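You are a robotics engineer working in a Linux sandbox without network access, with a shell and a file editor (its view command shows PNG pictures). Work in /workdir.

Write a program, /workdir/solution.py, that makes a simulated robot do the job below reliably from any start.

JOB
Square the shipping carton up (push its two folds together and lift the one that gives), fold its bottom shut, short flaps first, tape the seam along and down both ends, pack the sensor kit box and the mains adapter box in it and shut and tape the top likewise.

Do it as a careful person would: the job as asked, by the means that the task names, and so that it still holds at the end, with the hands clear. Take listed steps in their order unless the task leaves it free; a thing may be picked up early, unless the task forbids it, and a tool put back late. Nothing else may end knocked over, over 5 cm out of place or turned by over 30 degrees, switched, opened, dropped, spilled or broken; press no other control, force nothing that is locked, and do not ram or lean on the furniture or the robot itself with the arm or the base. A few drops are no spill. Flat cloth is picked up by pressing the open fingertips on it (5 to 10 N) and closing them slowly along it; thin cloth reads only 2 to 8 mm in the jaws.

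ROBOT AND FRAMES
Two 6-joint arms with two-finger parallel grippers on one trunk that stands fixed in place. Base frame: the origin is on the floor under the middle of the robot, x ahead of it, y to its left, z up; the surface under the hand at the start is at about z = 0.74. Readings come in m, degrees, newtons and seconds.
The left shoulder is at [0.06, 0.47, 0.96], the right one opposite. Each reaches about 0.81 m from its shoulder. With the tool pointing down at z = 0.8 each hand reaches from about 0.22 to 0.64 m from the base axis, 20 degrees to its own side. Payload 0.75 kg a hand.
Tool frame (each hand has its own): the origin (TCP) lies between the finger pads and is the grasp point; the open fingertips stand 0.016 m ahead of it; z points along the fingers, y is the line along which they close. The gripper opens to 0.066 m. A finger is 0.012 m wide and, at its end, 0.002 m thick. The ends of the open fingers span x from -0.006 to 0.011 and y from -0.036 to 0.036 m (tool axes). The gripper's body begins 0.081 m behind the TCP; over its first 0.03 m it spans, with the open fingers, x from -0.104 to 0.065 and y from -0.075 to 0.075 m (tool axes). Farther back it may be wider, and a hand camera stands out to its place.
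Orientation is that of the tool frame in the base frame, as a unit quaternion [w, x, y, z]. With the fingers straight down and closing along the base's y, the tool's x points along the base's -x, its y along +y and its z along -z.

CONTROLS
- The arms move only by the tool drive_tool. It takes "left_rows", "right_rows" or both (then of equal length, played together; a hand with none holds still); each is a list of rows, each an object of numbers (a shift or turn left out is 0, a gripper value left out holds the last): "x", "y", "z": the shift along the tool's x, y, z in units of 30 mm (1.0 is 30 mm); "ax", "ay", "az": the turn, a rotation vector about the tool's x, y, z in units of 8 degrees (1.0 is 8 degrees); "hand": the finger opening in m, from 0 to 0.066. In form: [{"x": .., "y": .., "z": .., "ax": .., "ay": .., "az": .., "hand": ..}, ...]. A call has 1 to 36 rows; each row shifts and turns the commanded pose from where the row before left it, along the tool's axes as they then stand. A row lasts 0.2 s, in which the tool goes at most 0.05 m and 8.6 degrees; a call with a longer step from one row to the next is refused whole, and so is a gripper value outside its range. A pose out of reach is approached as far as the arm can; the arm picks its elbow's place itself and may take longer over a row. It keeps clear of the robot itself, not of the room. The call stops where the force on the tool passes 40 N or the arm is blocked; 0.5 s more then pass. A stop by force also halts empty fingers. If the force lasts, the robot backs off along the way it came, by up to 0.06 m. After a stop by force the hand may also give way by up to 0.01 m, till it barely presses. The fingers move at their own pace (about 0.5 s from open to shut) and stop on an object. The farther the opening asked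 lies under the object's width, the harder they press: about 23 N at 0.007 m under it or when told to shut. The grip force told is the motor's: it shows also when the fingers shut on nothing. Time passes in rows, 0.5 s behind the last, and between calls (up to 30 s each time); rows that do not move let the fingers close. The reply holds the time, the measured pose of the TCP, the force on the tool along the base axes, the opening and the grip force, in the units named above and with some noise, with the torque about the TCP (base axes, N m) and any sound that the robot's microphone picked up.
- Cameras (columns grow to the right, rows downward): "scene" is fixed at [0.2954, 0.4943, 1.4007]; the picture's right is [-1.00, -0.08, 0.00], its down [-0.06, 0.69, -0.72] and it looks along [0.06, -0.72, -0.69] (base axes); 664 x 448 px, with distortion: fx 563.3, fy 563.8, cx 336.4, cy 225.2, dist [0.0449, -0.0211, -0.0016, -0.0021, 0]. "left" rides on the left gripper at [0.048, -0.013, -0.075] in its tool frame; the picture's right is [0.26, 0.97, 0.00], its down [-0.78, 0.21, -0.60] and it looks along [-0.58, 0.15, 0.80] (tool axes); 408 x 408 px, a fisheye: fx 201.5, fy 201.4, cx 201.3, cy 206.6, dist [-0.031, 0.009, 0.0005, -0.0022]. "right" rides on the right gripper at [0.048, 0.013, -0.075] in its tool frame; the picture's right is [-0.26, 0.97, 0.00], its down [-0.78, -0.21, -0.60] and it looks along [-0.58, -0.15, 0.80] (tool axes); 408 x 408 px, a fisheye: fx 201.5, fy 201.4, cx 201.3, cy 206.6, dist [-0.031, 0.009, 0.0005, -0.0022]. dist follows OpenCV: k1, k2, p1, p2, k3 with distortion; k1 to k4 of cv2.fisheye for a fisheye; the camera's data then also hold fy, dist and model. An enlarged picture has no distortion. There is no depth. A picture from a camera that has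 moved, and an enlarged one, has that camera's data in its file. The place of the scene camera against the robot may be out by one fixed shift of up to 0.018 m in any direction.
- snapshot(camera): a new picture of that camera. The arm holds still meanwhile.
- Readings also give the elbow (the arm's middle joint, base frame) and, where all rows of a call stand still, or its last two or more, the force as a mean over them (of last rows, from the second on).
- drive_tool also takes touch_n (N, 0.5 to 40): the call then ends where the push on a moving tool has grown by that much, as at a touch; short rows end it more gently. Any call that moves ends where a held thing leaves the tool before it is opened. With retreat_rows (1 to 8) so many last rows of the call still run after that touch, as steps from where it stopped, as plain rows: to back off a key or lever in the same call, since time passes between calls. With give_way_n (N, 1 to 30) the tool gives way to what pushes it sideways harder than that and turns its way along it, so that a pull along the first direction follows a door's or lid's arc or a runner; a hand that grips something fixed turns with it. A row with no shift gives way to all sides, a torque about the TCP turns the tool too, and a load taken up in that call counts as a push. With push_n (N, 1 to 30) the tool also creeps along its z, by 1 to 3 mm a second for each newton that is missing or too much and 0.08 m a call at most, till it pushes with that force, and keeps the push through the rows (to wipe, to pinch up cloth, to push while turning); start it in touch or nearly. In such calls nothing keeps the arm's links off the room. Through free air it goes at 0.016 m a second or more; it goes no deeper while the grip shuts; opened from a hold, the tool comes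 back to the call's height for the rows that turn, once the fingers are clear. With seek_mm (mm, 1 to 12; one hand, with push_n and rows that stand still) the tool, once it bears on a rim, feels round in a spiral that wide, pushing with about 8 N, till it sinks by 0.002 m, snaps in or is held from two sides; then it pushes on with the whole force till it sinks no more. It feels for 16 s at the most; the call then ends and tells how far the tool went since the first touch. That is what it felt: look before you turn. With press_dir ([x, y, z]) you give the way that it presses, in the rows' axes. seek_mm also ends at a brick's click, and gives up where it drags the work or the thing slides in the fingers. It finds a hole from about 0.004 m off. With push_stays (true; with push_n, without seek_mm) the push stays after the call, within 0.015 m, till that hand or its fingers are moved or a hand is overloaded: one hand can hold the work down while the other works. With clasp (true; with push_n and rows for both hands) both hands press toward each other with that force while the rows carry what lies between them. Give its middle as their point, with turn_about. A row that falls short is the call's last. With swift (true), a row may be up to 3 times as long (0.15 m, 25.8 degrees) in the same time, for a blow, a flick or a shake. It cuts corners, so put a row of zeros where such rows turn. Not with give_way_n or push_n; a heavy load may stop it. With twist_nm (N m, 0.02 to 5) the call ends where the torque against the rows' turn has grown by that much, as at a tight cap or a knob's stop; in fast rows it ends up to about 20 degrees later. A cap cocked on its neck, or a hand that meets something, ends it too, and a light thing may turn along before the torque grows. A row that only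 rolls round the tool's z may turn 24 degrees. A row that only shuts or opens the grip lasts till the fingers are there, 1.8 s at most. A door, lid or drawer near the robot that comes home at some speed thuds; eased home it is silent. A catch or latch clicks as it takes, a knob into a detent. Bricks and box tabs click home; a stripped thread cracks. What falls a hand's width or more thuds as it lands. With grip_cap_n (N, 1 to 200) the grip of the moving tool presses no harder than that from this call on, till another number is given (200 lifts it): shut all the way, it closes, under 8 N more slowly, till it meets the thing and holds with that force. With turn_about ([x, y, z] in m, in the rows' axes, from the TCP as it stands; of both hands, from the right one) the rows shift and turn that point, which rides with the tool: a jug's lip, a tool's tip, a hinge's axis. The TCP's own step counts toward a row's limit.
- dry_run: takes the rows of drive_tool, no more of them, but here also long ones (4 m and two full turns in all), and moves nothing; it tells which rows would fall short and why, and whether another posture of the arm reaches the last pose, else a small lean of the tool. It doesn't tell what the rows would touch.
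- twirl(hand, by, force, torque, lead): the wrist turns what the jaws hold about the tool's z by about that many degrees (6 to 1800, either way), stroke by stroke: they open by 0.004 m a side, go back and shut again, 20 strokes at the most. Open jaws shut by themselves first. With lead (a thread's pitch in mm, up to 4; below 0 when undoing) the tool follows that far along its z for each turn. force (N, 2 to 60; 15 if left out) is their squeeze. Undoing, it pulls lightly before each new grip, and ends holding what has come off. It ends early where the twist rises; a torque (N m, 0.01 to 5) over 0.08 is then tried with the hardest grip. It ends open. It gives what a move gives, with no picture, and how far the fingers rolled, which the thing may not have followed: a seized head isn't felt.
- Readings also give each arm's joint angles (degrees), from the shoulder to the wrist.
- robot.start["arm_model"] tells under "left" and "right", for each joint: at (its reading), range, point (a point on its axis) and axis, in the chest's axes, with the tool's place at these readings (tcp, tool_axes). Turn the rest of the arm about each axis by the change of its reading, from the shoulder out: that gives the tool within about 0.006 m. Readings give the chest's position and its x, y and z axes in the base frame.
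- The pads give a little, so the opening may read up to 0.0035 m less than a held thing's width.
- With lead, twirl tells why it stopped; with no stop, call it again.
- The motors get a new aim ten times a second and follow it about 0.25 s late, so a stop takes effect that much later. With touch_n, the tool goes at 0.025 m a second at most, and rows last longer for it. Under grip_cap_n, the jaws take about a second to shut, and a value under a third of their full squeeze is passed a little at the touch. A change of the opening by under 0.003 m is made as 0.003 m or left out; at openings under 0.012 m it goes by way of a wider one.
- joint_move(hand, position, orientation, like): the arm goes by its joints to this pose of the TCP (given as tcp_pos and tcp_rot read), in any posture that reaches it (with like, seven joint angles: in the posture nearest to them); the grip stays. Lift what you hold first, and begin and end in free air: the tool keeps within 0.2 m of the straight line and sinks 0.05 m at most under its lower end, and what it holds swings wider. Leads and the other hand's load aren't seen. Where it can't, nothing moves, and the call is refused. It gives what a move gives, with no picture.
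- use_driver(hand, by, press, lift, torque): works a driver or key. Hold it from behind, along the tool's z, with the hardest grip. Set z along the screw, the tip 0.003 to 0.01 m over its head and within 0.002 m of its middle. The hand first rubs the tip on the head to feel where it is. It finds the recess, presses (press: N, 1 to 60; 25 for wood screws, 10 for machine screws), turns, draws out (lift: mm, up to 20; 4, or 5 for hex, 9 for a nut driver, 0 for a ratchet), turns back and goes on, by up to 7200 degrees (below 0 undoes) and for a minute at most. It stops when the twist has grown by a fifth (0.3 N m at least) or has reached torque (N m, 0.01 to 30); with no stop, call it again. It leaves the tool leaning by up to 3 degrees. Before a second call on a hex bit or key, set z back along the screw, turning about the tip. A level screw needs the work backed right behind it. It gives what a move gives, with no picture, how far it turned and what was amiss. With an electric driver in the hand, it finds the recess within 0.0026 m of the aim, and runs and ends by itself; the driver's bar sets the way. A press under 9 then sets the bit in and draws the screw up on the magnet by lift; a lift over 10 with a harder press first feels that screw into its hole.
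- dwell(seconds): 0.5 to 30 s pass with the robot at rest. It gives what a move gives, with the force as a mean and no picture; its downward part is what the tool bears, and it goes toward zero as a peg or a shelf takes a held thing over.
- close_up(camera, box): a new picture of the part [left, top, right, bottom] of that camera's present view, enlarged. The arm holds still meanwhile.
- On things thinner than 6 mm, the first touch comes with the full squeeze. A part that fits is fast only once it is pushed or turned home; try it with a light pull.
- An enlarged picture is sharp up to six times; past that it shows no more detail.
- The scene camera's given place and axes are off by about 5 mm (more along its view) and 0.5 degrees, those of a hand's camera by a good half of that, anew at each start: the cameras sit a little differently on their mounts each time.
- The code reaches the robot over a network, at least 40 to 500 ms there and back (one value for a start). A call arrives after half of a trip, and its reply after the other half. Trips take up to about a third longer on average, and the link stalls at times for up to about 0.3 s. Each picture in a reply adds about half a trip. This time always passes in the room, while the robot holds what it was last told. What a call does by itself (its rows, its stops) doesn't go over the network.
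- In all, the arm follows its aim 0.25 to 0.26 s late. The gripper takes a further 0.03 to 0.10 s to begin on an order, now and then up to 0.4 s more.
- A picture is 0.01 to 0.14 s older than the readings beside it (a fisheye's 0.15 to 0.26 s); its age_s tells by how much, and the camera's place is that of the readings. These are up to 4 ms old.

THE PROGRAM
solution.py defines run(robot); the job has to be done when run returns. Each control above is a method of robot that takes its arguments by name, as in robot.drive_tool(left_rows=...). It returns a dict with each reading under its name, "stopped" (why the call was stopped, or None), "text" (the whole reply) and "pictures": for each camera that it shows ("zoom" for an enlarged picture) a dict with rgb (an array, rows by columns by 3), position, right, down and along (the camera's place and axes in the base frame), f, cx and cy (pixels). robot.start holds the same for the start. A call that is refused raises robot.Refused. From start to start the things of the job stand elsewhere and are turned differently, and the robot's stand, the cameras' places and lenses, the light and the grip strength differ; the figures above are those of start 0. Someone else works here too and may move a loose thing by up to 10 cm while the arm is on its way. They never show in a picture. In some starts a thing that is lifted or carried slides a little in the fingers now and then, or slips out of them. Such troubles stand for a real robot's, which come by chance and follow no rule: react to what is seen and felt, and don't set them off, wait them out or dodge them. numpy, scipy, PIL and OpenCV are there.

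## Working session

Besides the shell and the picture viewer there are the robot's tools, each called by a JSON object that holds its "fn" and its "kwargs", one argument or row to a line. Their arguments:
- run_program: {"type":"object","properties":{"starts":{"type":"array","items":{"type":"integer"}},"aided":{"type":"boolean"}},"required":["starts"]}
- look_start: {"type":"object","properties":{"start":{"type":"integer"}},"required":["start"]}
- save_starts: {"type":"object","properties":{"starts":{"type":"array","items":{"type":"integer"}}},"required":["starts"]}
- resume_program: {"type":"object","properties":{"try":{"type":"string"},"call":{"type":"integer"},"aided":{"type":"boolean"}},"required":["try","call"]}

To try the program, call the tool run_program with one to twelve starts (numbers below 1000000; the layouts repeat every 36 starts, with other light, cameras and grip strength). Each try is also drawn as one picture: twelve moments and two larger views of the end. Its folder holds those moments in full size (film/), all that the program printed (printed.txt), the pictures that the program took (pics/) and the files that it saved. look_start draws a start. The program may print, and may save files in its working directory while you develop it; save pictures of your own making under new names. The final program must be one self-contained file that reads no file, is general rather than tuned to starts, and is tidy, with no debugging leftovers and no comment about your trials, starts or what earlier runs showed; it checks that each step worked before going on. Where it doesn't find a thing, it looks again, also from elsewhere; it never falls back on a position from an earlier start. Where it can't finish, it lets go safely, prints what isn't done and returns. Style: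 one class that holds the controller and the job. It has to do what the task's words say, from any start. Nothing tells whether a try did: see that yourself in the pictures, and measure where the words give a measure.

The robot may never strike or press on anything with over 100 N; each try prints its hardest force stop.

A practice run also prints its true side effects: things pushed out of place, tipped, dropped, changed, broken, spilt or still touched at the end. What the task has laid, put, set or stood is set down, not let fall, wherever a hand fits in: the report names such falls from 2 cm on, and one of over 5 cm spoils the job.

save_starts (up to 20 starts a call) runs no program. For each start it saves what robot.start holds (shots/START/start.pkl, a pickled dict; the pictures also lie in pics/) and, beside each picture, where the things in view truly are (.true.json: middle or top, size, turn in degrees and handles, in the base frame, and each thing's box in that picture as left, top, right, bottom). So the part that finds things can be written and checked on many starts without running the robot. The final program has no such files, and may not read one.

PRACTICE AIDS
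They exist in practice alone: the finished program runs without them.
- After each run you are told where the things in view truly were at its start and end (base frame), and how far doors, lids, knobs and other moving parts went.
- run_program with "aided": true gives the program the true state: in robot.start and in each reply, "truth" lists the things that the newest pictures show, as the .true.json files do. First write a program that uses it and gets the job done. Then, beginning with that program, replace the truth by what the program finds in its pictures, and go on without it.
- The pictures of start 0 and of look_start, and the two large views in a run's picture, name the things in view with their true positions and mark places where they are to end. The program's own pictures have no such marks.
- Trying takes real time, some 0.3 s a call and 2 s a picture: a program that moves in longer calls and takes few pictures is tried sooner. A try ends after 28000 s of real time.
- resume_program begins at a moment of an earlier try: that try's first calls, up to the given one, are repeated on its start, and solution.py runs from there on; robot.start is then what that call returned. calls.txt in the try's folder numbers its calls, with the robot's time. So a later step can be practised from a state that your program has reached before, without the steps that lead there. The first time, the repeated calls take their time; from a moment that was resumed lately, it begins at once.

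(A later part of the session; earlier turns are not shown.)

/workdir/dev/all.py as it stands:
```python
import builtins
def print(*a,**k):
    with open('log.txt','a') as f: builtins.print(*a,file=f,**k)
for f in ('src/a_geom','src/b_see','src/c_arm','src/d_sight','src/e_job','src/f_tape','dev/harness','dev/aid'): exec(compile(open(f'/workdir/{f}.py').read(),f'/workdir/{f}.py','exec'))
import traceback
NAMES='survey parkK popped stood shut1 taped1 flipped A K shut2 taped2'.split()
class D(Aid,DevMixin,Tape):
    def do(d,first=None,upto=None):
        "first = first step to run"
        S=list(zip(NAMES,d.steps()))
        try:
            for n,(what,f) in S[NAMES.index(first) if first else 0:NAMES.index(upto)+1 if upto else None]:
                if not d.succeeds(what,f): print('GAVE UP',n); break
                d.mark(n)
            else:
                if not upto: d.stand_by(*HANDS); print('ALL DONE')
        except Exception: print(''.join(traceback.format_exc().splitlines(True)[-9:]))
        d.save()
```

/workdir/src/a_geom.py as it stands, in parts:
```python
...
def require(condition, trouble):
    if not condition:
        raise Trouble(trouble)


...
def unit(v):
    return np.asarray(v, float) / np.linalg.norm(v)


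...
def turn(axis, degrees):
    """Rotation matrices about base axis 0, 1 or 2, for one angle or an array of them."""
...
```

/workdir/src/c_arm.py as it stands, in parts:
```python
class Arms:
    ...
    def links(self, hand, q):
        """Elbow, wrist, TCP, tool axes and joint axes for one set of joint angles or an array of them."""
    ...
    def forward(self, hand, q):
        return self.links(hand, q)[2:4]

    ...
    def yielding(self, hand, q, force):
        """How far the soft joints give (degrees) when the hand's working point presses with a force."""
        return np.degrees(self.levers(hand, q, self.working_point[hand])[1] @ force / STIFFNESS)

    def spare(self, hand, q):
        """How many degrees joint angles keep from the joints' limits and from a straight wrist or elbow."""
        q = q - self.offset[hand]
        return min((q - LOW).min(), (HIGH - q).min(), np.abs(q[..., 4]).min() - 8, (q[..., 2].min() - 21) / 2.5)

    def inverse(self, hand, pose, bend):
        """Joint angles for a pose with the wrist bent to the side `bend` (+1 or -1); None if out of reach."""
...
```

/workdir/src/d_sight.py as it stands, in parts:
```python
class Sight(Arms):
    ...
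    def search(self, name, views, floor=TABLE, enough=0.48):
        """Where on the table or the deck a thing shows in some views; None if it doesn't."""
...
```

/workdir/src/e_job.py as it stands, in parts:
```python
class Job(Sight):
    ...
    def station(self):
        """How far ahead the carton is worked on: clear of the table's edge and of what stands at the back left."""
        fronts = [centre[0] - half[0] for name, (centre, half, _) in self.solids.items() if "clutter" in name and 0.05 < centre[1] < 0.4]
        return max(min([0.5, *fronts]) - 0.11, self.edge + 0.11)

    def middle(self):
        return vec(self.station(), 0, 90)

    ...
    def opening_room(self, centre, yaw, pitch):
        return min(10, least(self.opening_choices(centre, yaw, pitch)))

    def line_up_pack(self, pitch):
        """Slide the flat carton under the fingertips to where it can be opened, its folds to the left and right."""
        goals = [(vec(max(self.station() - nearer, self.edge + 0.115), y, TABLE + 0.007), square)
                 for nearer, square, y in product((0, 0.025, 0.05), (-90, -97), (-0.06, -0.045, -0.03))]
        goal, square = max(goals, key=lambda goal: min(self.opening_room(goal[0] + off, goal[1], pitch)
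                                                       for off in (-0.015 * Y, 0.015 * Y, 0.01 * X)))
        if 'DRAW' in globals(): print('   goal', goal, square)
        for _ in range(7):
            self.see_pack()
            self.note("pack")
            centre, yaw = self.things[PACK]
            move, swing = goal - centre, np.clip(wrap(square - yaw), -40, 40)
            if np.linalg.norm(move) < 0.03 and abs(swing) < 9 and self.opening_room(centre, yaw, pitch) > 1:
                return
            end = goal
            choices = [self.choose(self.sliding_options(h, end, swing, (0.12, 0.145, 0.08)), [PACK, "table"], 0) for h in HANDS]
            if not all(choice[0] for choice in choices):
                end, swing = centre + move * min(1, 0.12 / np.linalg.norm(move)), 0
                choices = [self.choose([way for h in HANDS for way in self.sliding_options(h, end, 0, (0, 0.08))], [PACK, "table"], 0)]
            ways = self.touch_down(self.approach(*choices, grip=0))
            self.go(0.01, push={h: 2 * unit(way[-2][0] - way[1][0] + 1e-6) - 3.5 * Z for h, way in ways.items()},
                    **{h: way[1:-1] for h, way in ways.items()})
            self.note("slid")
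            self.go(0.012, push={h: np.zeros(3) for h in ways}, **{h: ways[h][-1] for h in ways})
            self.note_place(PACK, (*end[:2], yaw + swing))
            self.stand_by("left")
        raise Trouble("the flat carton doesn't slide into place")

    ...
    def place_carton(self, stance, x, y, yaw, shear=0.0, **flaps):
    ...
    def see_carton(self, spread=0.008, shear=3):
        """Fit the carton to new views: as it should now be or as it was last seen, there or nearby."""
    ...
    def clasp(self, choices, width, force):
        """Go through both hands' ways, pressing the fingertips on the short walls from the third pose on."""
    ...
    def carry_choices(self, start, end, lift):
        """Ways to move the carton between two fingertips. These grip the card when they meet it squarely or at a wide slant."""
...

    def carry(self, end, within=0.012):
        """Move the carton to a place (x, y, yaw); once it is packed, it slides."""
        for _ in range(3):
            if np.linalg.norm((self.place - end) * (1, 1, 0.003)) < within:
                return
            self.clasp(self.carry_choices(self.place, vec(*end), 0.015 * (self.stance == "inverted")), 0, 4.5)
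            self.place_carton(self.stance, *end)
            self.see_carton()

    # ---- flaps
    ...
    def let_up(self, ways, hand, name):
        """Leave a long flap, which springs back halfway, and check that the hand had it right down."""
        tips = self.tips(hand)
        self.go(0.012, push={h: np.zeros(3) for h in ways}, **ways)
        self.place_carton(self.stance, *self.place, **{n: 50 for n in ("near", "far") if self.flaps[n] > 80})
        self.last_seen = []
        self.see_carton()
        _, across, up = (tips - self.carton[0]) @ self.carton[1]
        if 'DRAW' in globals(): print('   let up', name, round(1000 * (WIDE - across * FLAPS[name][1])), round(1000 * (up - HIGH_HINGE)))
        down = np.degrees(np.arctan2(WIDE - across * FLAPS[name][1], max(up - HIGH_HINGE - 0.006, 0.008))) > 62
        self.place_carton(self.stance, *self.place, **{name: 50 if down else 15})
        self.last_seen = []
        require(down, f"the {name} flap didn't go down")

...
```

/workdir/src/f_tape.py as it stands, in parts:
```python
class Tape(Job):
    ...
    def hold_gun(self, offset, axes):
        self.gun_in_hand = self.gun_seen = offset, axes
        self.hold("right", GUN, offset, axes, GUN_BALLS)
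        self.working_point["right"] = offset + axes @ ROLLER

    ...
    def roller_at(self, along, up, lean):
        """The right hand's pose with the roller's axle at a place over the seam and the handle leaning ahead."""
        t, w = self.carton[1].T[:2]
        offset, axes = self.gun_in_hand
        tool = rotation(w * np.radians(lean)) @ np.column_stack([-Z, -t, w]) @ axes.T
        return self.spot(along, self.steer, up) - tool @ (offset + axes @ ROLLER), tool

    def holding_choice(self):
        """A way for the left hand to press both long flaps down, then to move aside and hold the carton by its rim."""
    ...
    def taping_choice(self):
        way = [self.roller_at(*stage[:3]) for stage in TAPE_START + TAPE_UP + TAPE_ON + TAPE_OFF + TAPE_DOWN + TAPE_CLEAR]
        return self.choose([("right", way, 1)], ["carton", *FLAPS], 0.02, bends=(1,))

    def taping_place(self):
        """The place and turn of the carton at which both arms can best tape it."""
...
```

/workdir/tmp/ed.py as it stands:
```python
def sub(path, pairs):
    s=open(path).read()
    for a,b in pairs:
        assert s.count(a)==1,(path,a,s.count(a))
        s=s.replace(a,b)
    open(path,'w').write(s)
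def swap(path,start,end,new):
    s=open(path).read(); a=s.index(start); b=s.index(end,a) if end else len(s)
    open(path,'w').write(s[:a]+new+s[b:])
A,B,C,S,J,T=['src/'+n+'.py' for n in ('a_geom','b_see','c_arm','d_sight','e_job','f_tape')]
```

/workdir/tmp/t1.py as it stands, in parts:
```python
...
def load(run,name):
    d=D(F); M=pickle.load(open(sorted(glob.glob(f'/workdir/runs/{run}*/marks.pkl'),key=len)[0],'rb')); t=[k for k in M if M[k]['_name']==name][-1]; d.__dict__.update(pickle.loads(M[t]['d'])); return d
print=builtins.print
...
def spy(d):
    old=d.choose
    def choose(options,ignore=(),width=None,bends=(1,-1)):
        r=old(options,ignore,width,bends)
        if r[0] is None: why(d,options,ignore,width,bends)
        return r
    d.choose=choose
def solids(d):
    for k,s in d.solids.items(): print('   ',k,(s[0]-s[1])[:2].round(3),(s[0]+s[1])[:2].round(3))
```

```bash
cd /workdir && cat > tmp/t23.py <<'F'
exec(open('/workdir/tmp/t1.py').read())
for s in (44,37,39,47,40,38):
    d=load(f'121_start{s}','shut2'); end=d.taping_place(); ch=d.carry_choices(d.place,vec(*end),0)
    print(s, 'offset',d.offset['left'].round(1))
    for h,way,bend,sc in ch[:1]:
        for k in (1,2,6):
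            q=d.inverse(h,way[k],bend); t=unit(ch[0][1][k][0]-ch[1][1][k][0]); F=-SIDE[h]*4.5*t
            y=d.yielding(h,q,F); p0,R0=d.forward(h,q); p1,R1=d.forward(h,q+y)
            dt=(p1+TIP*R1[:,2]-p0-TIP*R0[:,2]); w=np.cross(Z,t)
            print('  ',h,k,q.round(),'yield',y.round(1),'tip t,w,z',(1000*vec(dt@t,dt@w,dt[2])).round(),'wrist',d.links(h,q)[1].round(2),'elbow',d.links(h,q)[0].round(2))
F
python tmp/t23.py 2>&1 | grep -v station | cut -c1-220; ls runs/121_start44/film runs/121_start44/pics | head -30; ls runs/121_start44/pics | wc -l
```

```text
<string>:5: DeprecationWarning: Pickle, copy, and deepcopy support will be removed from itertools in Python 3.14.
44 offset [ 0.4  0.   0.  -3.6  2.6  2. ]
   left 1 [  28.   40.   91. -129.  -66.    3.] yield [ 2.1 -0.1 -0.2  0.7  0.  -0. ] tip t,w,z [-15.  10.   2.] wrist [0.47 0.25 0.96] elbow [0.27 0.36 1.15]
   left 2 [  31.   41.   87. -128.  -65.    7.] yield [ 2.1 -0.1 -0.2  0.6  0.1 -0. ] tip t,w,z [-15.  11.   3.] wrist [0.47 0.22 0.96] elbow [0.27 0.34 1.15]
   left 6 [  58.   38.   94. -108.  -16.   39.] yield [-0.6 -0.2 -0.5  0.2  0.6 -0. ] tip t,w,z [-5. -8.  5.] wrist [0.3  0.08 0.96] elbow [0.18 0.27 1.16]
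Traceback (most recent call last):
  File "/workdir/tmp/t23.py", line 3, in <module>
    d=load(f'121_start{s}','shut2'); end=d.taping_place(); ch=d.carry_choices(d.place,vec(*end),0)
  File "<string>", line 5, in load
  File "/workdir/src/e_job.py", line 3, in __init__
    super().__init__(robot)
    ~~~~~~~~~~~~~~~~^^^^^^^
  File "/workdir/src/d_sight.py", line 3, in __init__
    super().__init__(robot)
    ~~~~~~~~~~~~~~~~^^^^^^^
  File "/workdir/src/c_arm.py", line 4, in __init__
    self.state = robot.start
                 ^^^^^^^^^^^
AttributeError: 'numpy.ndarray' object has no attribute 'start'. Did you mean: 'sort'?
runs/121_start44/film:
00_0s.png
01_48s.png
02_96s.png
03_140s.png
04_194s.png
05_304s.png
06_423s.png
07_659s.png
08_773s.png
09_908s.png
10_1123s.png
11_1328s.png

runs/121_start44/pics:
000_left.json
000_left.png
000_right.json
000_right.png
000_scene.json
000_scene.png
003_right.json
003_right.png
005_right.json
005_right.png
009_left.json
009_left.png
011_left.json
011_left.png
014_right.json
264
```

```bash
cd /workdir && cat > tmp/t23.py <<'F'
exec(open('/workdir/tmp/t1.py').read())
import re,warnings; warnings.simplefilter('ignore')
for run in sorted(glob.glob('/workdir/runs/121_start*')+glob.glob('/workdir/runs/118_start*')):
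  L=open(run+'/log.txt').read()
  for mk in ('shut2',):
    if 'MARK '+mk not in L: continue
    d=load(run.split('/')[-1],mk)
    part=L.split('MARK '+mk)[1].split('MARK carried')[0]
    st=[(float(m[3]),[float(x) for x in m[:3]]) for m in re.findall(r'station \[ *(\S+) +(\S+) +(\S+) *\] (\S+)',part)]
    if not st: continue
    end=max(st,key=lambda s:s[0])[1]
    ch=d.carry_choices(d.place,vec(*end),0); out=[]
    for h,way,bend,sc in ch:
        M=d.carton[1].T@way[2][1]
        best=min(product((0,25,-25,50,-50),(90,-90)),key=lambda a:np.linalg.norm(turn(0,a[0])@aim(90+90*SIDE[h],51,a[1])-M))
        out.append(f'{best} {d.inverse(h,way[6],bend)[3:].round()}')
    res=[]
    for m in re.findall(r'true (\S+) (\S+) (\S+) \S+ \S+ \S+ (\S+) (\S+) \|',part):
        e=vec(float(m[0])-end[0]*1000,float(m[1])-end[1]*1000,0)@turn(2,end[2]); res.append(f't{e[0]:.0f} w{e[1]:.0f} n{m[3]} f{m[4]}')
    print(run[-2:],*out,d.offset['left'][1:5].round(1),res)
F
python tmp/t23.py 2>&1 | cut -c1-220
```

```text
17 (25, 90) [-108.  -16.   39.] (0, 90) [ 37.  76. -38.] [-0.2  0.1 -2.1  0.1] ['t2 w-9 n53 f46']
18 (25, 90) [-108.  -16.   39.] (0, 90) [ 37.  76. -38.] [ 0.1  0.4 -4.3  1.9] ['t-7 w2 n53 f46']
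22 (25, 90) [-108.  -16.   39.] (0, 90) [ 37.  76. -38.] [ 0.2 -0.1 -3.7  0.1] ['t4 w4 n53 f46']
23 (25, 90) [-99. -16.  29.] (0, 90) [ 38.  75. -37.] [-0.1 -0.2 -4.2 -0.3] ['t3 w4 n53 f47']
25 (50, 90) [-80. -39.  22.] (0, 90) [ 37.  76. -38.] [-0.5  0.2  0.8 -0.1] ['t2 w-2 n53 f46']
26 (25, 90) [-96. -15.  26.] (0, 90) [ 38.  74. -38.] [-0.3 -0.3  3.2  0.5] ['t7 w-6 n53 f49']
27 (25, -90) [67. 19. 43.] (0, 90) [ 36.  80. -36.] [-0.2  0.1 -0.5  0.1] ['t2 w-3 n53 f49']
28 (50, -90) [100.  39.  22.] (0, 90) [ 37.  76. -38.] [-0.1 -0.1 -2.1  0.5] ['t1 w-6 n53 f48']
29 (50, -90) [100.  39.  22.] (0, 90) [ 37.  76. -38.] [-0.1 -0.2  1.2  0.6] ['t2 w-12 n53 f46']
37 (25, 90) [-108.  -16.   39.] (0, 90) [ 37.  76. -38.] [-0.1 -0.2  3.3  0.2] ['t8 w3 n53 f50']
38 (-50, -90) [105. -57. -36.] (0, -90) [-144.  -80.  -36.] [-0.2 -0.1 -0.3  2.1] ['t4 w-6 n53 f26', 't37 w6 n42 f26', 't2 w2 n42 f26']
39 (25, 90) [-113.  -19.   43.] (0, 90) [ 36.  80. -36.] [-0.6  0.2  0.6 -0.9] ['t10 w-1 n53 f47', 't6 w5 n53 f47']
40 (50, -90) [100.  39.  22.] (0, 90) [ 37.  76. -38.] [ 0.1  0.1 -6.3  0.2] ['t0 w5 n53 f46']
41 (25, 90) [-108.  -16.   39.] (0, 90) [ 37.  76. -38.] [ 0.1 -0.  -2.7  1.3] ['t2 w-1 n53 f48', 't-1 w3 n53 f48']
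42 (25, 90) [-113.  -19.   43.] (0, 90) [ 36.  80. -36.] [-0.3  0.2  0.2 -0.5] ['t5 w-8 n53 f48']
43 (50, -90) [100.  39.  22.] (0, 90) [ 37.  76. -38.] [-0.2  0.1  0.4  0.4] ['t2 w-7 n53 f46']
44 (25, 90) [-108.  -16.   39.] (0, 90) [ 37.  76. -38.] [ 0.   0.  -3.6  2.6] ['t36 w6 n42 f43', 't30 w-25 n42 f34', 't46 w3 n42 f35']
45 (25, 90) [-108.  -16.   39.] (0, 90) [ 37.  76. -38.] [-0.3  0.   0.   2.1] ['t-1 w-7 n53 f47']
46 (50, -90) [100.  39.  22.] (0, 90) [ 37.  76. -38.] [-0.4  0.   1.3 -0.6] ['t8 w-3 n53 f45']
47 (25, 90) [-108.  -16.   39.] (0, 90) [ 37.  76. -38.] [-0.1 -0.   2.4  1. ] ['t1 w-16 n53 f46']
```

```bash
cd /workdir && cat > tmp/t24.py <<'F'
exec(open('/workdir/tmp/t1.py').read())
import re,warnings,json; warnings.simplefilter('ignore')
for run in ('121_start36','118_start17','118_start18','121_start37','121_start43'):
    d=load(run,'parkK'); V=pickle.load(open('/workdir/runs/'+run+'/views.pkl','rb'))
    T={}
    for v in V[:9]: T.update(v['truth'])
    print(run,'edge',round(d.edge,3),'station',round(d.station(),3),[ (n,np.round(t['centre'],3),t.get('size'),t.get('yaw')) for n,t in T.items() if 'lead' in n or 'plug' in n])
    for k,s in d.solids.items():
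        if 'clutter' in k or k in (GUN,'handle'): print('    ',k,(s[0]-abs(s[2])@s[1])[:2].round(3),(s[0]+abs(s[2])@s[1])[:2].round(3))
F
python tmp/t24.py; sed -n 1,60p runs/121_start36/log.txt | cut -c1-200; ls shots | head -40
```

```text
121_start36 edge 0.2 station 0.39 [('blue patch plug', array([0.422, 0.196, 0.746]), [0.012, 0.012, 0.046], -90.0), ('blue patch lead', array([0.313, 0.172, 0.743]), None, None), ('black patch plug', array([0.422, 0.252, 0.746]), [0.012, 0.012, 0.046], -90.0), ('black patch lead', array([0.313, 0.276, 0.743]), None, None), ('green patch plug', array([0.422, 0.356, 0.746]), [0.012, 0.012, 0.046], -90.0)]
     tape gun [ 0.465 -0.557] [ 0.667 -0.384]
     handle [ 0.35 -0.57] [ 0.493 -0.499]
     clutter 7 [ 0.225 -0.815] [ 0.655 -0.755]
     clutter 28 [ 0.665 -0.78 ] [ 1.095 -0.65 ]
     clutter 157 [ 0.635 -0.25 ] [ 1.065 -0.005]
     clutter 174 [ 0.65  -0.015] [1.08 0.08]
     clutter 210 [0.51  0.115] [0.94 0.26]
     clutter 234 [0.545 0.235] [0.975 0.38 ]
     clutter 236 [0.59  0.355] [1.02 0.39]
     clutter 291 [0.565 0.365] [0.995 0.665]
118_start17 edge 0.2 station 0.39 [('blue patch plug', array([0.422, 0.148, 0.746]), [0.012, 0.012, 0.046], -90.0), ('blue patch lead', array([0.313, 0.172, 0.743]), None, None), ('black patch plug', array([0.422, 0.3  , 0.746]), [0.012, 0.012, 0.046], -90.0), ('black patch lead', array([0.313, 0.276, 0.743]), None, None)]
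     tape gun [ 0.416 -0.7  ] [ 0.615 -0.532]
     handle [ 0.287 -0.625] [ 0.43 -0.56]
     clutter 7 [ 0.225 -0.815] [ 0.655 -0.755]
     clutter 26 [ 0.675 -0.78 ] [ 1.105 -0.66 ]
     clutter 158 [ 0.67  -0.355] [1.1 0. ]
     clutter 186 [0.545 0.11 ] [0.975 0.14 ]
     clutter 213 [0.52  0.115] [0.95  0.275]
     clutter 291 [0.54 0.25] [0.97  0.665]
118_start18 edge 0.2 station 0.39 [('blue patch lead', array([0.313, 0.172, 0.743]), None, None), ('blue patch plug', array([0.422, 0.148, 0.746]), [0.012, 0.012, 0.046], -90.0), ('black patch plug', array([0.422, 0.3  , 0.746]), [0.012, 0.012, 0.046], -90.0), ('black patch lead', array([0.313, 0.276, 0.743]), None, None)]
     tape gun [ 0.414 -0.612] [ 0.602 -0.462]
     handle [ 0.284 -0.602] [ 0.427 -0.552]
     clutter 5 [ 0.235 -0.815] [ 0.665 -0.765]
     clutter 6 [ 0.335 -0.79 ] [ 0.765 -0.76 ]
     clutter 7 [ 0.57  -0.785] [ 1.    -0.755]
     clutter 25 [ 0.665 -0.78 ] [ 1.095 -0.665]
     clutter 29 [ 0.685 -0.69 ] [ 1.115 -0.645]
     clutter 157 [ 0.68  -0.365] [ 1.11  -0.005]
     clutter 204 [0.505 0.125] [0.935 0.23 ]
     clutter 215 [0.525 0.205] [0.955 0.285]
     clutter 231 [0.545 0.26 ] [0.975 0.365]
     clutter 291 [0.56 0.34] [0.99  0.665]
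121_start37 edge 0.205 station 0.39 [('green patch plug', array([0.422, 0.454, 0.746]), [0.012, 0.012, 0.046], -90.0), ('green patch lead', array([0.313, 0.43 , 0.743]), None, None), ('blue patch lead', array([0.313, 0.222, 0.743]), None, None), ('blue patch plug', array([0.422, 0.246, 0.746]), [0.012, 0.012, 0.046], -90.0), ('black patch plug', array([0.422, 0.35 , 0.746]), [0.012, 0.012, 0.046], -90.0), ('black patch lead', array([0.313, 0.326, 0.743]), None, None)]
     tape gun [ 0.44  -0.512] [ 0.648 -0.328]
     handle [ 0.336 -0.539] [ 0.477 -0.457]
     clutter 15 [ 0.225 -0.815] [ 0.655 -0.715]
     clutter 38 [ 0.675 -0.74 ] [ 1.105 -0.6  ]
     clutter 143 [ 0.68 -0.36] [ 1.11  -0.075]
     clutter 157 [ 0.675 -0.1  ] [ 1.105 -0.005]
     clutter 216 [0.52  0.165] [0.95 0.29]
     clutter 227 [0.545 0.265] [0.975 0.345]
     clutter 243 [0.57 0.32] [1.    0.425]
     clutter 265 [0.575 0.4  ] [1.005 0.535]
     clutter 291 [0.57 0.51] [1.    0.665]
121_start43 edge 0.245 station 0.39 [('blue patch lead', array([0.363, 0.222, 0.743]), None, None), ('blue patch plug', array([0.472, 0.198, 0.746]), [0.012, 0.012, 0.046], -90.0), ('black patch plug', array([0.472, 0.35 , 0.746]), [0.012, 0.012, 0.046], -90.0), ('black patch lead', array([0.363, 0.326, 0.743]), None, None)]
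     tape gun [ 0.522 -0.552] [ 0.697 -0.42 ]
     handle [ 0.383 -0.526] [ 0.524 -0.492]
     clutter 9 [ 0.36  -0.815] [ 0.79  -0.745]
     clutter 10 [ 0.525 -0.77 ] [ 0.955 -0.74 ]
     clutter 34 [ 0.71  -0.765] [ 1.14 -0.62]
     clutter 147 [ 0.72  -0.255] [ 1.15  -0.055]
     clutter 180 [0.715 0.04 ] [1.145 0.11 ]
     clutter 196 [0.595 0.16 ] [1.025 0.19 ]
     clutter 218 [0.565 0.165] [0.995 0.3  ]
     clutter 230 [0.585 0.275] [1.015 0.36 ]
     clutter 245 [0.605 0.335] [1.035 0.435]
     clutter 291 [0.61 0.41] [1.04  0.665]
== MARK survey call 23 t=43.0 real=139
   recheck mains adapter box [ 0.327   0.069  45.2248] 0.86
   mains  err [-2. -2.] -0.8
  !![33] stopped in row 5 (left hand): the held thing left the tool; the commanded pose is now the measured one
Could not set the two boxes aside: stopped in row 5 (left hand): the held thing left the tool; the commanded pose is now the measured one.
   at call 33 70.1 ['clear_table', 'park', 'pick', 'go', 'play']
   recheck mains adapter box [ 0.3299  0.0741 44.9621] 0.86
   mains  err [2. 1.] -0.0
== MARK parkA call 65 t=128.5 real=352
   recheck sensor kit box [ 0.4746  0.0274 49.8196] 0.89
   sensor err [-2.  1.] -0.2
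== MARK parkA call 85 t=164.8 real=449
== MARK parkK call 85 t=164.8 real=449
   goal [ 0.39  -0.06   0.747] -90
   recheck flat carton [  0.3331  -0.2052 -80.3381] 0.68
   flat c err [-2.  2.] -0.3 [ 0.3331 -0.2052] -80
   recheck flat carton [  0.3923  -0.0587 -90.8565] 0.66
   flat c err [-2.  3.] 0.1 [ 0.3923 -0.0587] -91
== MARK lined call 100 t=199.4 real=500
Could not square the carton up: the flat carton doesn't open.
   at call 119 238.3 ['square_up', 'lift_fold']
   goal [ 0.39  -0.06   0.747] -90
   recheck flat carton [  0.3777  -0.0412 -98.0997] 0.66
   flat c err [0. 1.] -0.1 [ 0.3777 -0.0412] -98
== MARK lined call 127 t=251.9 real=668
  !![144] stopped in row 1 (right hand): the force on the tool passed its limit at 40 N (the readings are from after the stop); the commanded pose is now the measured one
Could not square the carton up: stopped in row 1 (right hand): the force on the tool passed its limit at 40 N.
   at call 144 281.7 ['square_up', 'lift_fold', 'go', 'play']
   goal [ 0.39  -0.06   0.747] -90
   recheck flat carton [  0.3577  -0.0456 -97.3962] 0.48
   flat c err [-1.  6.] -0.6 [ 0.3557 -0.0456] -97
   recheck flat carton [  0.3911  -0.0604 -91.103 ] 0.53
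   flat c err [-1.  4.] -0.8 [ 0.3913 -0.0602] -91
== MARK lined call 166 t=326.1 real=887
Could not square the carton up: the flat carton doesn't open.
   at call 185 366.2 ['square_up', 'lift_fold']
   goal [ 0.39  -0.06   0.747] -90
   recheck flat carton [  0.3883  -0.0645 -90.5337] 0.45
   flat c err [-1.  4.] -0.7 [ 0.3878 -0.0784] -90
== MARK lined call 193 t=379.7 real=1056
Could not square the carton up: the flat carton doesn't open.
   at call 209 410.4 ['square_up', 'lift_fold']
GAVE UP popped
0
1
10
11
12
13
14
15
16
17
18
19
2
20
21
22
23
24
25
26
27
28
29
3
30
31
32
33
34
35
4
5
6
7
8
9
```

View /workdir/runs/121_start36/film.png

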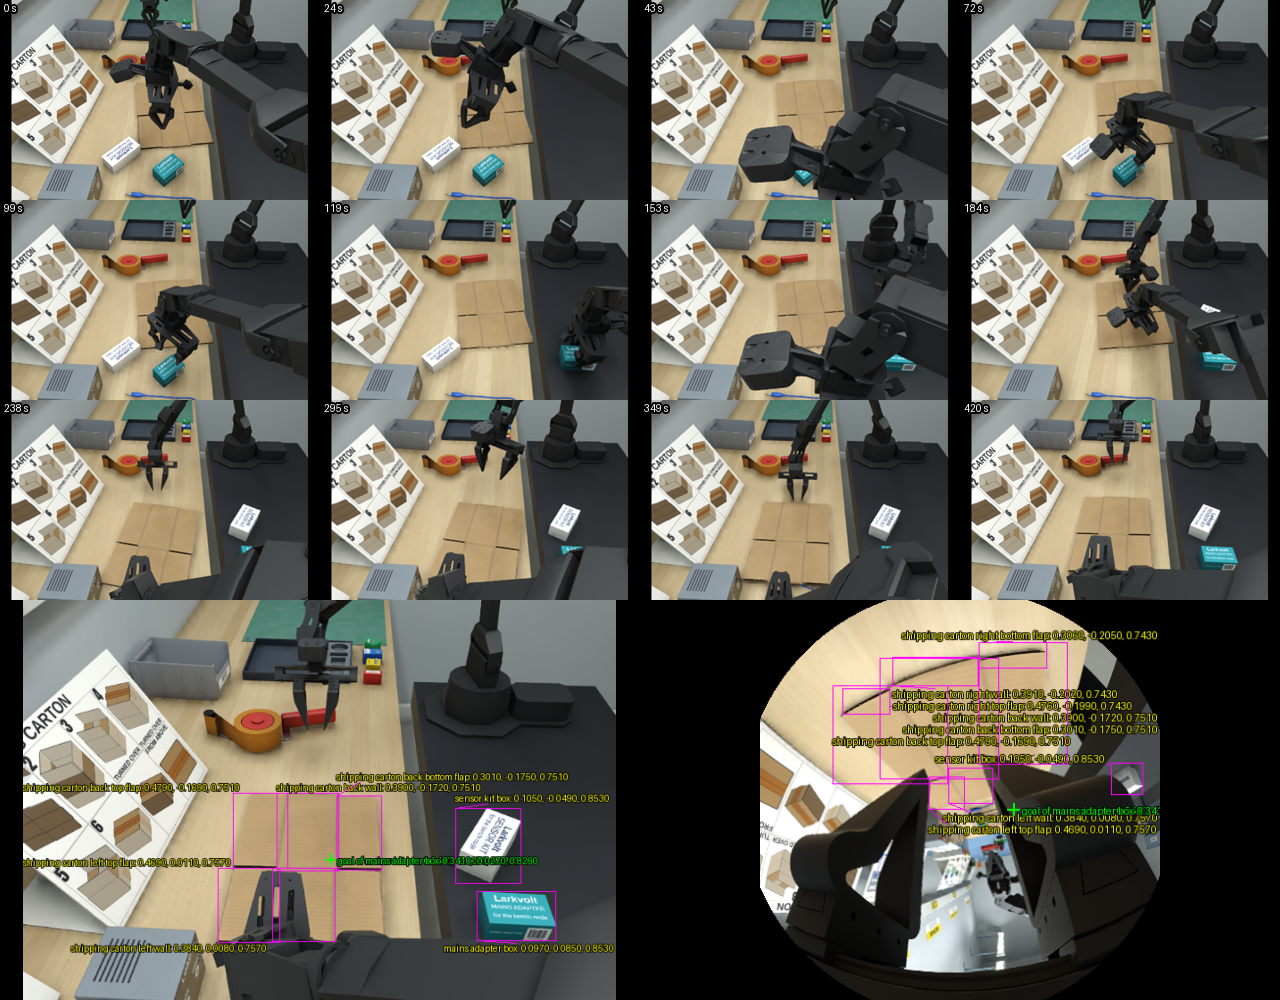

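```bash
cd /workdir && cat > tmp/e.py <<'F'
from ed import *
sub(J,[
('''    def middle(self):
''','''    def left_limit(self):
        """How far to the left the table is free: leads lie in front of what stands at the back left."""
        return min([0.3, *(centre[1] - half[1] for name, (centre, half, _) in self.solids.items()
                           if "clutter" in name and 0.05 < centre[1] < 0.4 and centre[0] - half[0] < self.edge + 0.4)])

    def middle(self):
'''),
('''        goals = [(vec(max(self.station() - nearer, self.edge + 0.115), y, TABLE + 0.007), square)
''','''        limit = max(self.left_limit() - 0.212, -0.105)
        goals = [(vec(max(self.station() - nearer, self.edge + 0.115), min(y, limit), TABLE + 0.007), square)
'''),
('''            if np.linalg.norm(move) < 0.03 and abs(swing) < 9 and self.opening_room(centre, yaw, pitch) > 1:
''','''            if np.linalg.norm(move) < 0.03 and centre[1] < limit + 0.016 and abs(swing) < 9 and self.opening_room(centre, yaw, pitch) > 1:
'''),
('''        """Move the carton to a place (x, y, yaw); once it is packed, it slides."""
        for _ in range(3):
            if np.linalg.norm((self.place - end) * (1, 1, 0.003)) < within:
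                return
            self.clasp(self.carry_choices(self.place, vec(*end), 0.015 * (self.stance == "inverted")), 0, 4.5)
            self.place_carton(self.stance, *end)
            self.see_carton()
''','''        """Move the carton to a place (x, y, yaw); once it is packed, it slides. A hold that fails isn't taken again."""
        for _ in range(3):
            if self.off_by(end) < within:
                return
            choices = self.carry_choices(self.place, vec(*end), 0.015 * (self.stance == "inverted"))
            self.clasp(choices, 0, 4.5)
            self.place_carton(self.stance, *end)
            self.see_carton()
            if self.off_by(end) > 0.028:
                for hand, way, bend, _ in choices:
                    self.bumps[hand].append(self.inverse(hand, way[-3], bend))
                if self.stance == "upright" and self.flaps["near"] > 32:
                    self.place_carton(self.stance, *self.place, far=min(self.flaps["far"], 35))
        require(self.off_by(end) < max(within, 0.028), "the carton doesn't go to its place")
'''),
('''    def carry(self, end, within=0.012):
''','''    def off_by(self, place):
        return np.linalg.norm((self.place - place) * (1, 1, 0.003))

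    def carry(self, end, within=0.012):
'''),
('''        down = np.degrees(np.arctan2(WIDE - across * FLAPS[name][1], max(up - HIGH_HINGE - 0.006, 0.008))) > 62
''','''        inward = WIDE - across * FLAPS[name][1]
        down = inward < FLAP + 0.015 and np.degrees(np.arctan2(inward, max(up - HIGH_HINGE - 0.006, 0.008))) > 62
'''),
])
F
PYTHONPATH=tmp python tmp/e.py; cat tmp/off.sh; cat dev/all.py; grep -h "let up" runs/121*/log.txt runs/118*/log.txt | awk '{print $3,$4,$5}' | sort -k1,1 -k2,2n | tr '\n' ';'
```

```text
#!/bin/bash
# off.sh RUN FIRST UPTO
rm -f /tmp/off/log.txt; cd /workdir; timeout 500 python -W ignore dev/offline.py $1 $2 ${3:-taped2} 2>&1 | tr '\n' ' '; echo; grep -v -E "true|^   (confirm|recheck)" /tmp/off/log.txt | cut -c1-150 | tail -${4:-25}
import builtins
def print(*a,**k):
    with open('log.txt','a') as f: builtins.print(*a,file=f,**k)
for f in ('src/a_geom','src/b_see','src/c_arm','src/d_sight','src/e_job','src/f_tape','dev/harness','dev/aid'): exec(compile(open(f'/workdir/{f}.py').read(),f'/workdir/{f}.py','exec'))
import traceback
NAMES='survey parkK popped stood shut1 taped1 flipped A K shut2 taped2'.split()
class D(Aid,DevMixin,Tape):
    def do(d,first=None,upto=None):
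        "first = first step to run"
        S=list(zip(NAMES,d.steps()))
        try:
            for n,(what,f) in S[NAMES.index(first) if first else 0:NAMES.index(upto)+1 if upto else None]:
                if not d.succeeds(what,f): print('GAVE UP',n); break
                d.mark(n)
            else:
                if not upto: d.stand_by(*HANDS); print('ALL DONE')
        except Exception: print(''.join(traceback.format_exc().splitlines(True)[-9:]))
        d.save()
far 33 9;far 39 12;far 40 10;far 40 12;far 42 9;far 44 12;far 45 9;far 45 9;far 47 10;far 47 12;far 47 16;far 48 11;far 48 11;far 49 15;far 50 10;far 50 11;far 50 8;far 51 11;far 51 9;far 51 9;far 52 10;far 52 10;far 52 7;far 52 8;far 53 12;far 53 7;far 54 9;far 55 10;far 55 10;far 55 7;far 55 9;far 56 8;far 57 11;far 57 8;far 57 9;far 58 7;far 58 9;far 59 11;far 59 12;far 59 8;far 60 9;far 67 7;far 138 10;near 53 12;near 58 10;near 59 11;near 59 12;near 60 10;near 60 14;near 61 11;near 61 11;near 61 12;near 62 10;near 62 11;near 62 13;near 62 13;near 63 10;near 63 11;near 63 11;near 63 12;near 63 12;near 63 13;near 64 12;near 64 12;near 64 12;near 64 13;near 64 13;near 64 14;near 65 11;near 65 11;near 65 12;near 65 12;near 65 12;near 65 12;near 65 13;near 65 9;near 65 9;near 66 11;near 66 12;near 66 12;near 66 13;near 66 13;near 67 12;near 67 12;near 67 13;near 69 13;
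```

```bash
cd /workdir && cat > tmp/t25.py <<'F'
import glob,re
out=[]
for run in sorted(glob.glob('/workdir/runs/121_start*')+glob.glob('/workdir/runs/118_start*')):
    L=open(run+'/log.txt').read().split('\n')
    for i,l in enumerate(L):
        if 'MARK carried' in l:
            j=i
            while ' true ' not in L[j] and j>i-6: j-=1
            m=re.search(r'(\w+) true (.*) \| guess .* \| fit (.*) \[',L[j])
            if m:
                t=[float(x) for x in m[2].split()]; f=[float(x) for x in m[3].split()]
                out.append(f"{run[-2:]}{m[1][0]}:{t[6]:.0f}/{t[7]:.0f}>{t[6]+f[6]:.0f}/{t[7]+f[7]:.0f}")
print('  '.join(out))
F
python tmp/t25.py; sed -n '/MARK shut1/,/MARK taped1/p' runs/121_start41/log.txt | cut -c1-130 | head -75
```

```text
17i:48/46>56/44  17u:53/46>54/46  18i:48/46>50/45  18u:53/46>54/46  18u:53/46>54/46  22i:48/46>49/44  22u:53/46>53/45  23i:49/47>49/46  23u:53/47>54/46  24i:48/48>48/46  25i:48/46>45/45  25u:53/46>52/46  26i:49/48>49/47  26i:49/48>50/46  26u:53/49>53/48  27i:49/48>49/47  27u:53/49>53/48  28i:48/46>46/44  28u:53/48>54/47  29i:48/46>47/44  29u:53/46>53/45  30i:48/46>48/45  31i:49/47>51/46  37i:49/48>50/46  37u:53/50>53/49  38i:48/48>49/46  38u:42/26>43/49  38u:42/26>43/52  38u:53/43>51/41  39i:48/48>50/46  39u:53/47>52/46  40i:48/46>47/44  40u:53/46>53/45  41i:48/46>49/43  41i:90/90>90/90  41u:53/48>53/46  41u:90/90>90/90  42i:48/46>49/45  42u:53/48>54/47  43i:48/46>45/44  43u:53/46>52/45  44i:48/45>47/42  44u:42/35>41/36  44u:42/35>39/32  45i:48/46>45/44  45u:53/47>54/46  46i:47/48>47/46  46u:53/45>53/44  46u:90/90>90/90  46u:90/90>90/90  46u:90/90>90/90  47i:48/46>47/44  47u:53/46>54/45
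== MARK shut1 call 223 t=401.2 real=1115
   station [  0.39   -0.155 127.   ] 8
[237] inv true 388 -158 126 2 93 94 48 46 | guess 3 4 1 | fit 0 10 0 0 -3 -3 1 -3 [0.64]
== MARK carried call 237 t=429.7 real=1207
   recheck tape gun [  0.4376  -0.4542 -12.9592] 0.8
   tape g err [12.  7.] 1.0
   handle [2. 0. 0.] 0.82
         steer 0 0 0.77 
   confirm [3. 2. 1.] 0.64
         steer -137 -2 11 > 1 | 0.77 
         steer -109 -0 12 > 1 | 0.76  rip
         steer -107 -2 28 > 2 | 0.81  rip
         steer -106 2 46 > 1 | 0.79  rip
         steer -103 -4 61 > 4 | 0.78 
         steer -117 -1 72 > 4 | 0.76 
         steer -98 2 72 > 3 | 0.74 
         steer -99 7 60 > -1 | 0.77 
         steer -99 7 60 > -5 | 0.72  rip
         steer -61 9 62 > -10 | 0.75 
== MARK mid call 287 t=506.1 real=1428
         steer 7 4 48 > -13 | 0.78 
         steer 12 0 51 > -13 | 0.78  rip
         steer 54 -1 67 > -12 | 0.76  rip
         steer 82 -2 66 > -11 | 0.73  rip
         steer 100 0 66 > -11 | 0.75  rip
         steer 105 0 65 > -11 | 0.8  rip
         steer 112 1 65 > -12 | 0.73 
         steer 119 4 66 > -14 | 0.76 
         steer 126 5 66 > -16 | 0.76  rip
         steer 85 18 66 > -16 | 0.81  rip
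         steer 80 24 66 > -16 | 0.8  rip
         steer 79 24 64 > -16 | 0.74 
         steer 118 29 67 > -16 | 0.8 
         steer 86 28 67 > -16 | 0.79 
         steer 82 28 66 > -16 | 0.81 
         steer 82 28 65 > -16 | 0.75 
         steer 120 33 67 > -16 | 0.79 
         steer 93 33 67 > -16 | 0.81 
         steer 88 33 66 > -16 | 0.78 
         steer 87 34 65 > -16 | 0.74 
== MARK laid call 327 t=546.6 real=1557
  !![333] heard: snap
   recheck tape gun [  0.4383  -0.4572 -12.9664] 0.84
[347] inv true 307 -53 126 2 93 94 90 90 | guess 81 -96 1 | fit 3 8 0 -2 -3 -3 -0 -0 [52.    0.69]
   tape [1 1 1 1 1 1 0 0 0 0] [0 0 1 1]
Could not tape its bottom: the tape doesn't lie right.
   at call 347 597.4 ['tape']
[351] inv true 307 -53 126 2 93 94 90 90 | guess 3 8 0 | fit 4 9 1 -2 -3 -3 -0 -0 [0.69 0.69]
   station [  0.39   -0.155 127.   ] 8
[364] inv true 382 -162 127 2 93 94 90 90 | guess 9 7 -0 | fit 7 8 1 -2 -3 -3 -0 -0 [0.69 0.39]
== MARK carried call 364 t=631.1 real=1753
   recheck tape gun [  0.4389  -0.4577 -12.9835] 0.8
   tape g err [12.  7.] 1.0
   handle [ 2. -0.  0.] 0.85
         steer 0 0 0.75  snap
   confirm [-1.  1.  1.] 0.63
         steer -135 0 12 > -0 | 0.73 
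         steer -118 -1 11 > 0 | 0.73  rip
         steer -118 0 25 > 0 | 0.75  rip
         steer -117 -1 42 > 1 | 0.74  rip
         steer -114 -2 58 > 2 | 0.76 
         steer -117 -4 70 > 5 | 0.77 
         steer -98 3 71 > 3 | 0.73 
         steer -86 5 68 > 0 | 0.73  rip
         steer -47 7 68 > -4 | 0.73  rip, rip
         steer -13 4 67 > -6 | 0.74  rip, rip
== MARK mid call 417 t=719.6 real=1972
         steer 17 -1 68 > -6 | 0.73  rip
         steer 46 1 67 > -6 | 0.76  rip
         steer 76 3 67 > -7 | 0.74  rip
         steer 93 2 66 > -9 | 0.75  rip
         steer 110 1 65 > -9 | 0.75  rip
         steer 114 2 64 > -10 | 0.77 
         steer 135 5 42 > -13 | 0.75 
         steer 126 5 35 > -16 | 0.73  rip
```

```bash
cd /workdir && cat > tmp/t26.py <<'F'
exec(open('/workdir/tmp/t1.py').read())
import warnings; warnings.simplefilter('ignore')
for run,idx in (('121_start38',1),('121_start44',1),('121_start39',1),('121_start42',1),('121_start37',1)):
    M=pickle.load(open(f'/workdir/runs/{run}/marks.pkl','rb')); t=[k for k in M if M[k]['_name']=='carried'][idx]
    d=D(F); d.__dict__.update(pickle.loads(M[t]['d'])); print(run,t,d.place.round(3),'offs',d.offset['right'].round(1),'bumps',{h:len(b) for h,b in d.bumps.items()})
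    for sag in (0,5,10,15):
        s=GUN_TOOL.T@turn(1,sag); d.hold_gun(-s@GRASP,s); d.solids.pop(GUN,0); d.solids.pop('handle',0)
        way=[d.roller_at(*stage[:3]) for stage in TAPE_START + TAPE_UP + TAPE_ON + TAPE_OFF + TAPE_DOWN + TAPE_CLEAR]
        qs=[d.inverse('right',w,1) for w in way]
        print('  sag',sag,'score',round(d.taping_choice()[3],1),'hold',round(d.holding_choice()[3],1),[None if q is None else round(d.spare('right',q)) for q in qs])
F
python tmp/t26.py
```

```text
121_start38 968.0 [  0.41   -0.153 128.395] offs [ 0.3  0.1 -0.3 -0.8  0.3 -3. ] bumps {'left': 0, 'right': 0}
  sag 0 score 0 hold 10.3 [26, 28, 29, 29, 30, 31, 31, 33, 27, 16, 20, 27, 34, 32, 28, 21, 20, 20, 24, 26, 25]
  sag 5 score 0 hold 10.3 [24, 26, 27, 27, 28, 29, 30, 31, 32, 23, 26, 33, 32, 30, 26, 19, 17, 17, 22, 24, 31]
  sag 10 score 0 hold 10.3 [22, 24, 25, 25, 26, 27, 28, 29, 31, 30, 33, 32, 30, 28, 24, 16, 14, 14, 20, 21, 29]
  sag 15 score 0 hold 10.3 [19, 22, 23, 23, 24, 25, 26, 27, 29, 31, 31, 30, 28, 26, 21, 12, 10, 11, 17, 19, 27]
121_start44 988.4 [  0.358  -0.117 122.096] offs [ 1.2  0.5 -0.3 -2.6  0.7 -1.7] bumps {'left': 1, 'right': 0}
  sag 0 score 0 hold 11.9 [37, 38, 39, 39, 39, 32, 27, 20, 15, 14, 34, 33, 30, 26, 20, 6, 0, None, 14, 18, 22]
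  sag 5 score 0 hold 11.9 [35, 37, 37, 37, 37, 35, 32, 26, 21, 21, 34, 31, 28, 24, 18, None, None, None, 10, 15, 29]
  sag 10 score 0 hold 11.9 [33, 35, 36, 35, 36, 36, 35, 32, 28, 29, 32, 30, 26, 22, 15, None, None, None, 6, 12, 33]
  sag 15 score 0 hold 11.9 [32, 33, 34, 34, 34, 34, 34, 34, 34, 34, 30, 28, 24, 20, 12, None, None, None, None, 9, 31]
121_start39 927.8 [  0.414  -0.148 125.385] offs [-0.3 -0.2 -0.4  0.9 -1.3  0.6] bumps {'left': 0, 'right': 0}
  sag 0 score 11.4 hold 11.6 [28, 30, 31, 31, 31, 32, 33, 32, 26, 16, 24, 32, 32, 30, 26, 17, 16, 16, 21, 24, 25]
  sag 5 score 11.2 hold 11.6 [26, 28, 29, 29, 30, 30, 31, 32, 31, 23, 31, 33, 31, 28, 23, 14, 13, 13, 19, 21, 31]
  sag 10 score 9.7 hold 11.6 [24, 26, 27, 27, 28, 29, 29, 30, 31, 31, 32, 31, 29, 26, 21, 11, 8, 9, 16, 19, 30]
  sag 15 score 3.8 hold 11.6 [22, 24, 25, 25, 26, 27, 27, 28, 30, 31, 30, 29, 27, 24, 18, 6, 2, 3, 13, 16, 28]
121_start42 1054.9 [  0.42   -0.145 125.961] offs [-1.5 -0.2 -0.1  3.7  1.2 -3.6] bumps {'left': 0, 'right': 0}
  sag 0 score 11.3 hold 11.4 [27, 29, 30, 29, 30, 31, 32, 30, 24, 14, 21, 28, 32, 29, 25, 17, 16, 16, 21, 23, 23]
  sag 5 score 11.2 hold 11.4 [25, 27, 28, 28, 28, 29, 30, 31, 29, 21, 28, 32, 30, 28, 23, 14, 13, 13, 19, 21, 30]
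  sag 10 score 9.7 hold 11.4 [23, 25, 26, 26, 26, 27, 28, 29, 31, 29, 31, 30, 28, 25, 21, 11, 9, 9, 16, 18, 29]
  sag 15 score 4.0 hold 11.4 [20, 23, 24, 23, 24, 25, 26, 27, 29, 30, 29, 28, 26, 23, 18, 6, 2, 3, 13, 16, 27]
121_start37 984.1 [  0.39   -0.151 124.703] offs [ 1.2 -0.4 -0.1 -3.5 -2.9 -0.5] bumps {'left': 0, 'right': 0}
  sag 0 score 11.3 hold 11.9 [31, 33, 34, 33, 34, 35, 35, 32, 26, 17, 28, 35, 33, 30, 26, 17, 16, 16, 21, 24, 26]
  sag 5 score 11.3 hold 11.9 [29, 31, 32, 32, 32, 33, 33, 34, 31, 24, 34, 34, 31, 28, 24, 14, 12, 12, 19, 22, 33]
  sag 10 score 9.5 hold 11.9 [27, 29, 30, 30, 31, 31, 31, 33, 34, 32, 33, 32, 30, 27, 21, 11, 8, 8, 16, 19, 32]
  sag 15 score 3.5 hold 11.9 [25, 27, 28, 28, 29, 29, 30, 31, 32, 33, 31, 30, 28, 24, 19, 6, 2, 2, 13, 17, 30]
```

```bash
cd /workdir && cat > tmp/t26.py <<'F'
exec(open('/workdir/tmp/t1.py').read())
import warnings; warnings.simplefilter('ignore')
run='121_start38'
M=pickle.load(open(f'/workdir/runs/{run}/marks.pkl','rb')); t=[k for k in M if M[k]['_name']=='carried'][1]
d=D(F); d.__dict__.update(pickle.loads(M[t]['d'])); solids(d); spy(d)
s=GUN_TOOL.T@turn(1,10); d.hold_gun(-s@GRASP,s); d.solids.pop(GUN,0); d.solids.pop('handle',0)
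print(d.taping_choice()[3])
F
python tmp/t26.py
```

```text
    deck [-0.43 -0.8 ] [0.17 0.8 ]
    clutter 8 [ 0.32  -0.815] [ 0.75 -0.75]
    clutter 27 [ 0.23  -0.775] [ 0.66  -0.655]
    clutter 50 [ 0.68 -0.68] [ 1.11 -0.54]
    clutter 124 [ 0.63 -0.34] [ 1.06 -0.17]
    clutter 207 [0.56 0.21] [0.99  0.245]
    clutter 208 [0.545 0.22 ] [0.975 0.25 ]
    clutter 248 [0.52  0.225] [0.95 0.45]
    clutter 291 [0.535 0.425] [0.965 0.665]
    back [ 0.7 -0.8] [1.  0.8]
    carton [ 0.301 -0.232] [ 0.519 -0.075]
    left [ 0.29  -0.136] [ 0.443 -0.061]
    right [ 0.377 -0.245] [ 0.53 -0.17]
    near [ 0.264 -0.222] [ 0.478 -0.147]
    far [ 0.341 -0.161] [ 0.555 -0.086]
    tape gun [ 0.416 -0.511] [ 0.588 -0.384]
    handle [ 0.284 -0.518] [ 0.424 -0.488]
  reachable 1 of 1
    (-5, 'right', 0, 1, np.float64(14.0), {'clutter 124': -5})
0
```

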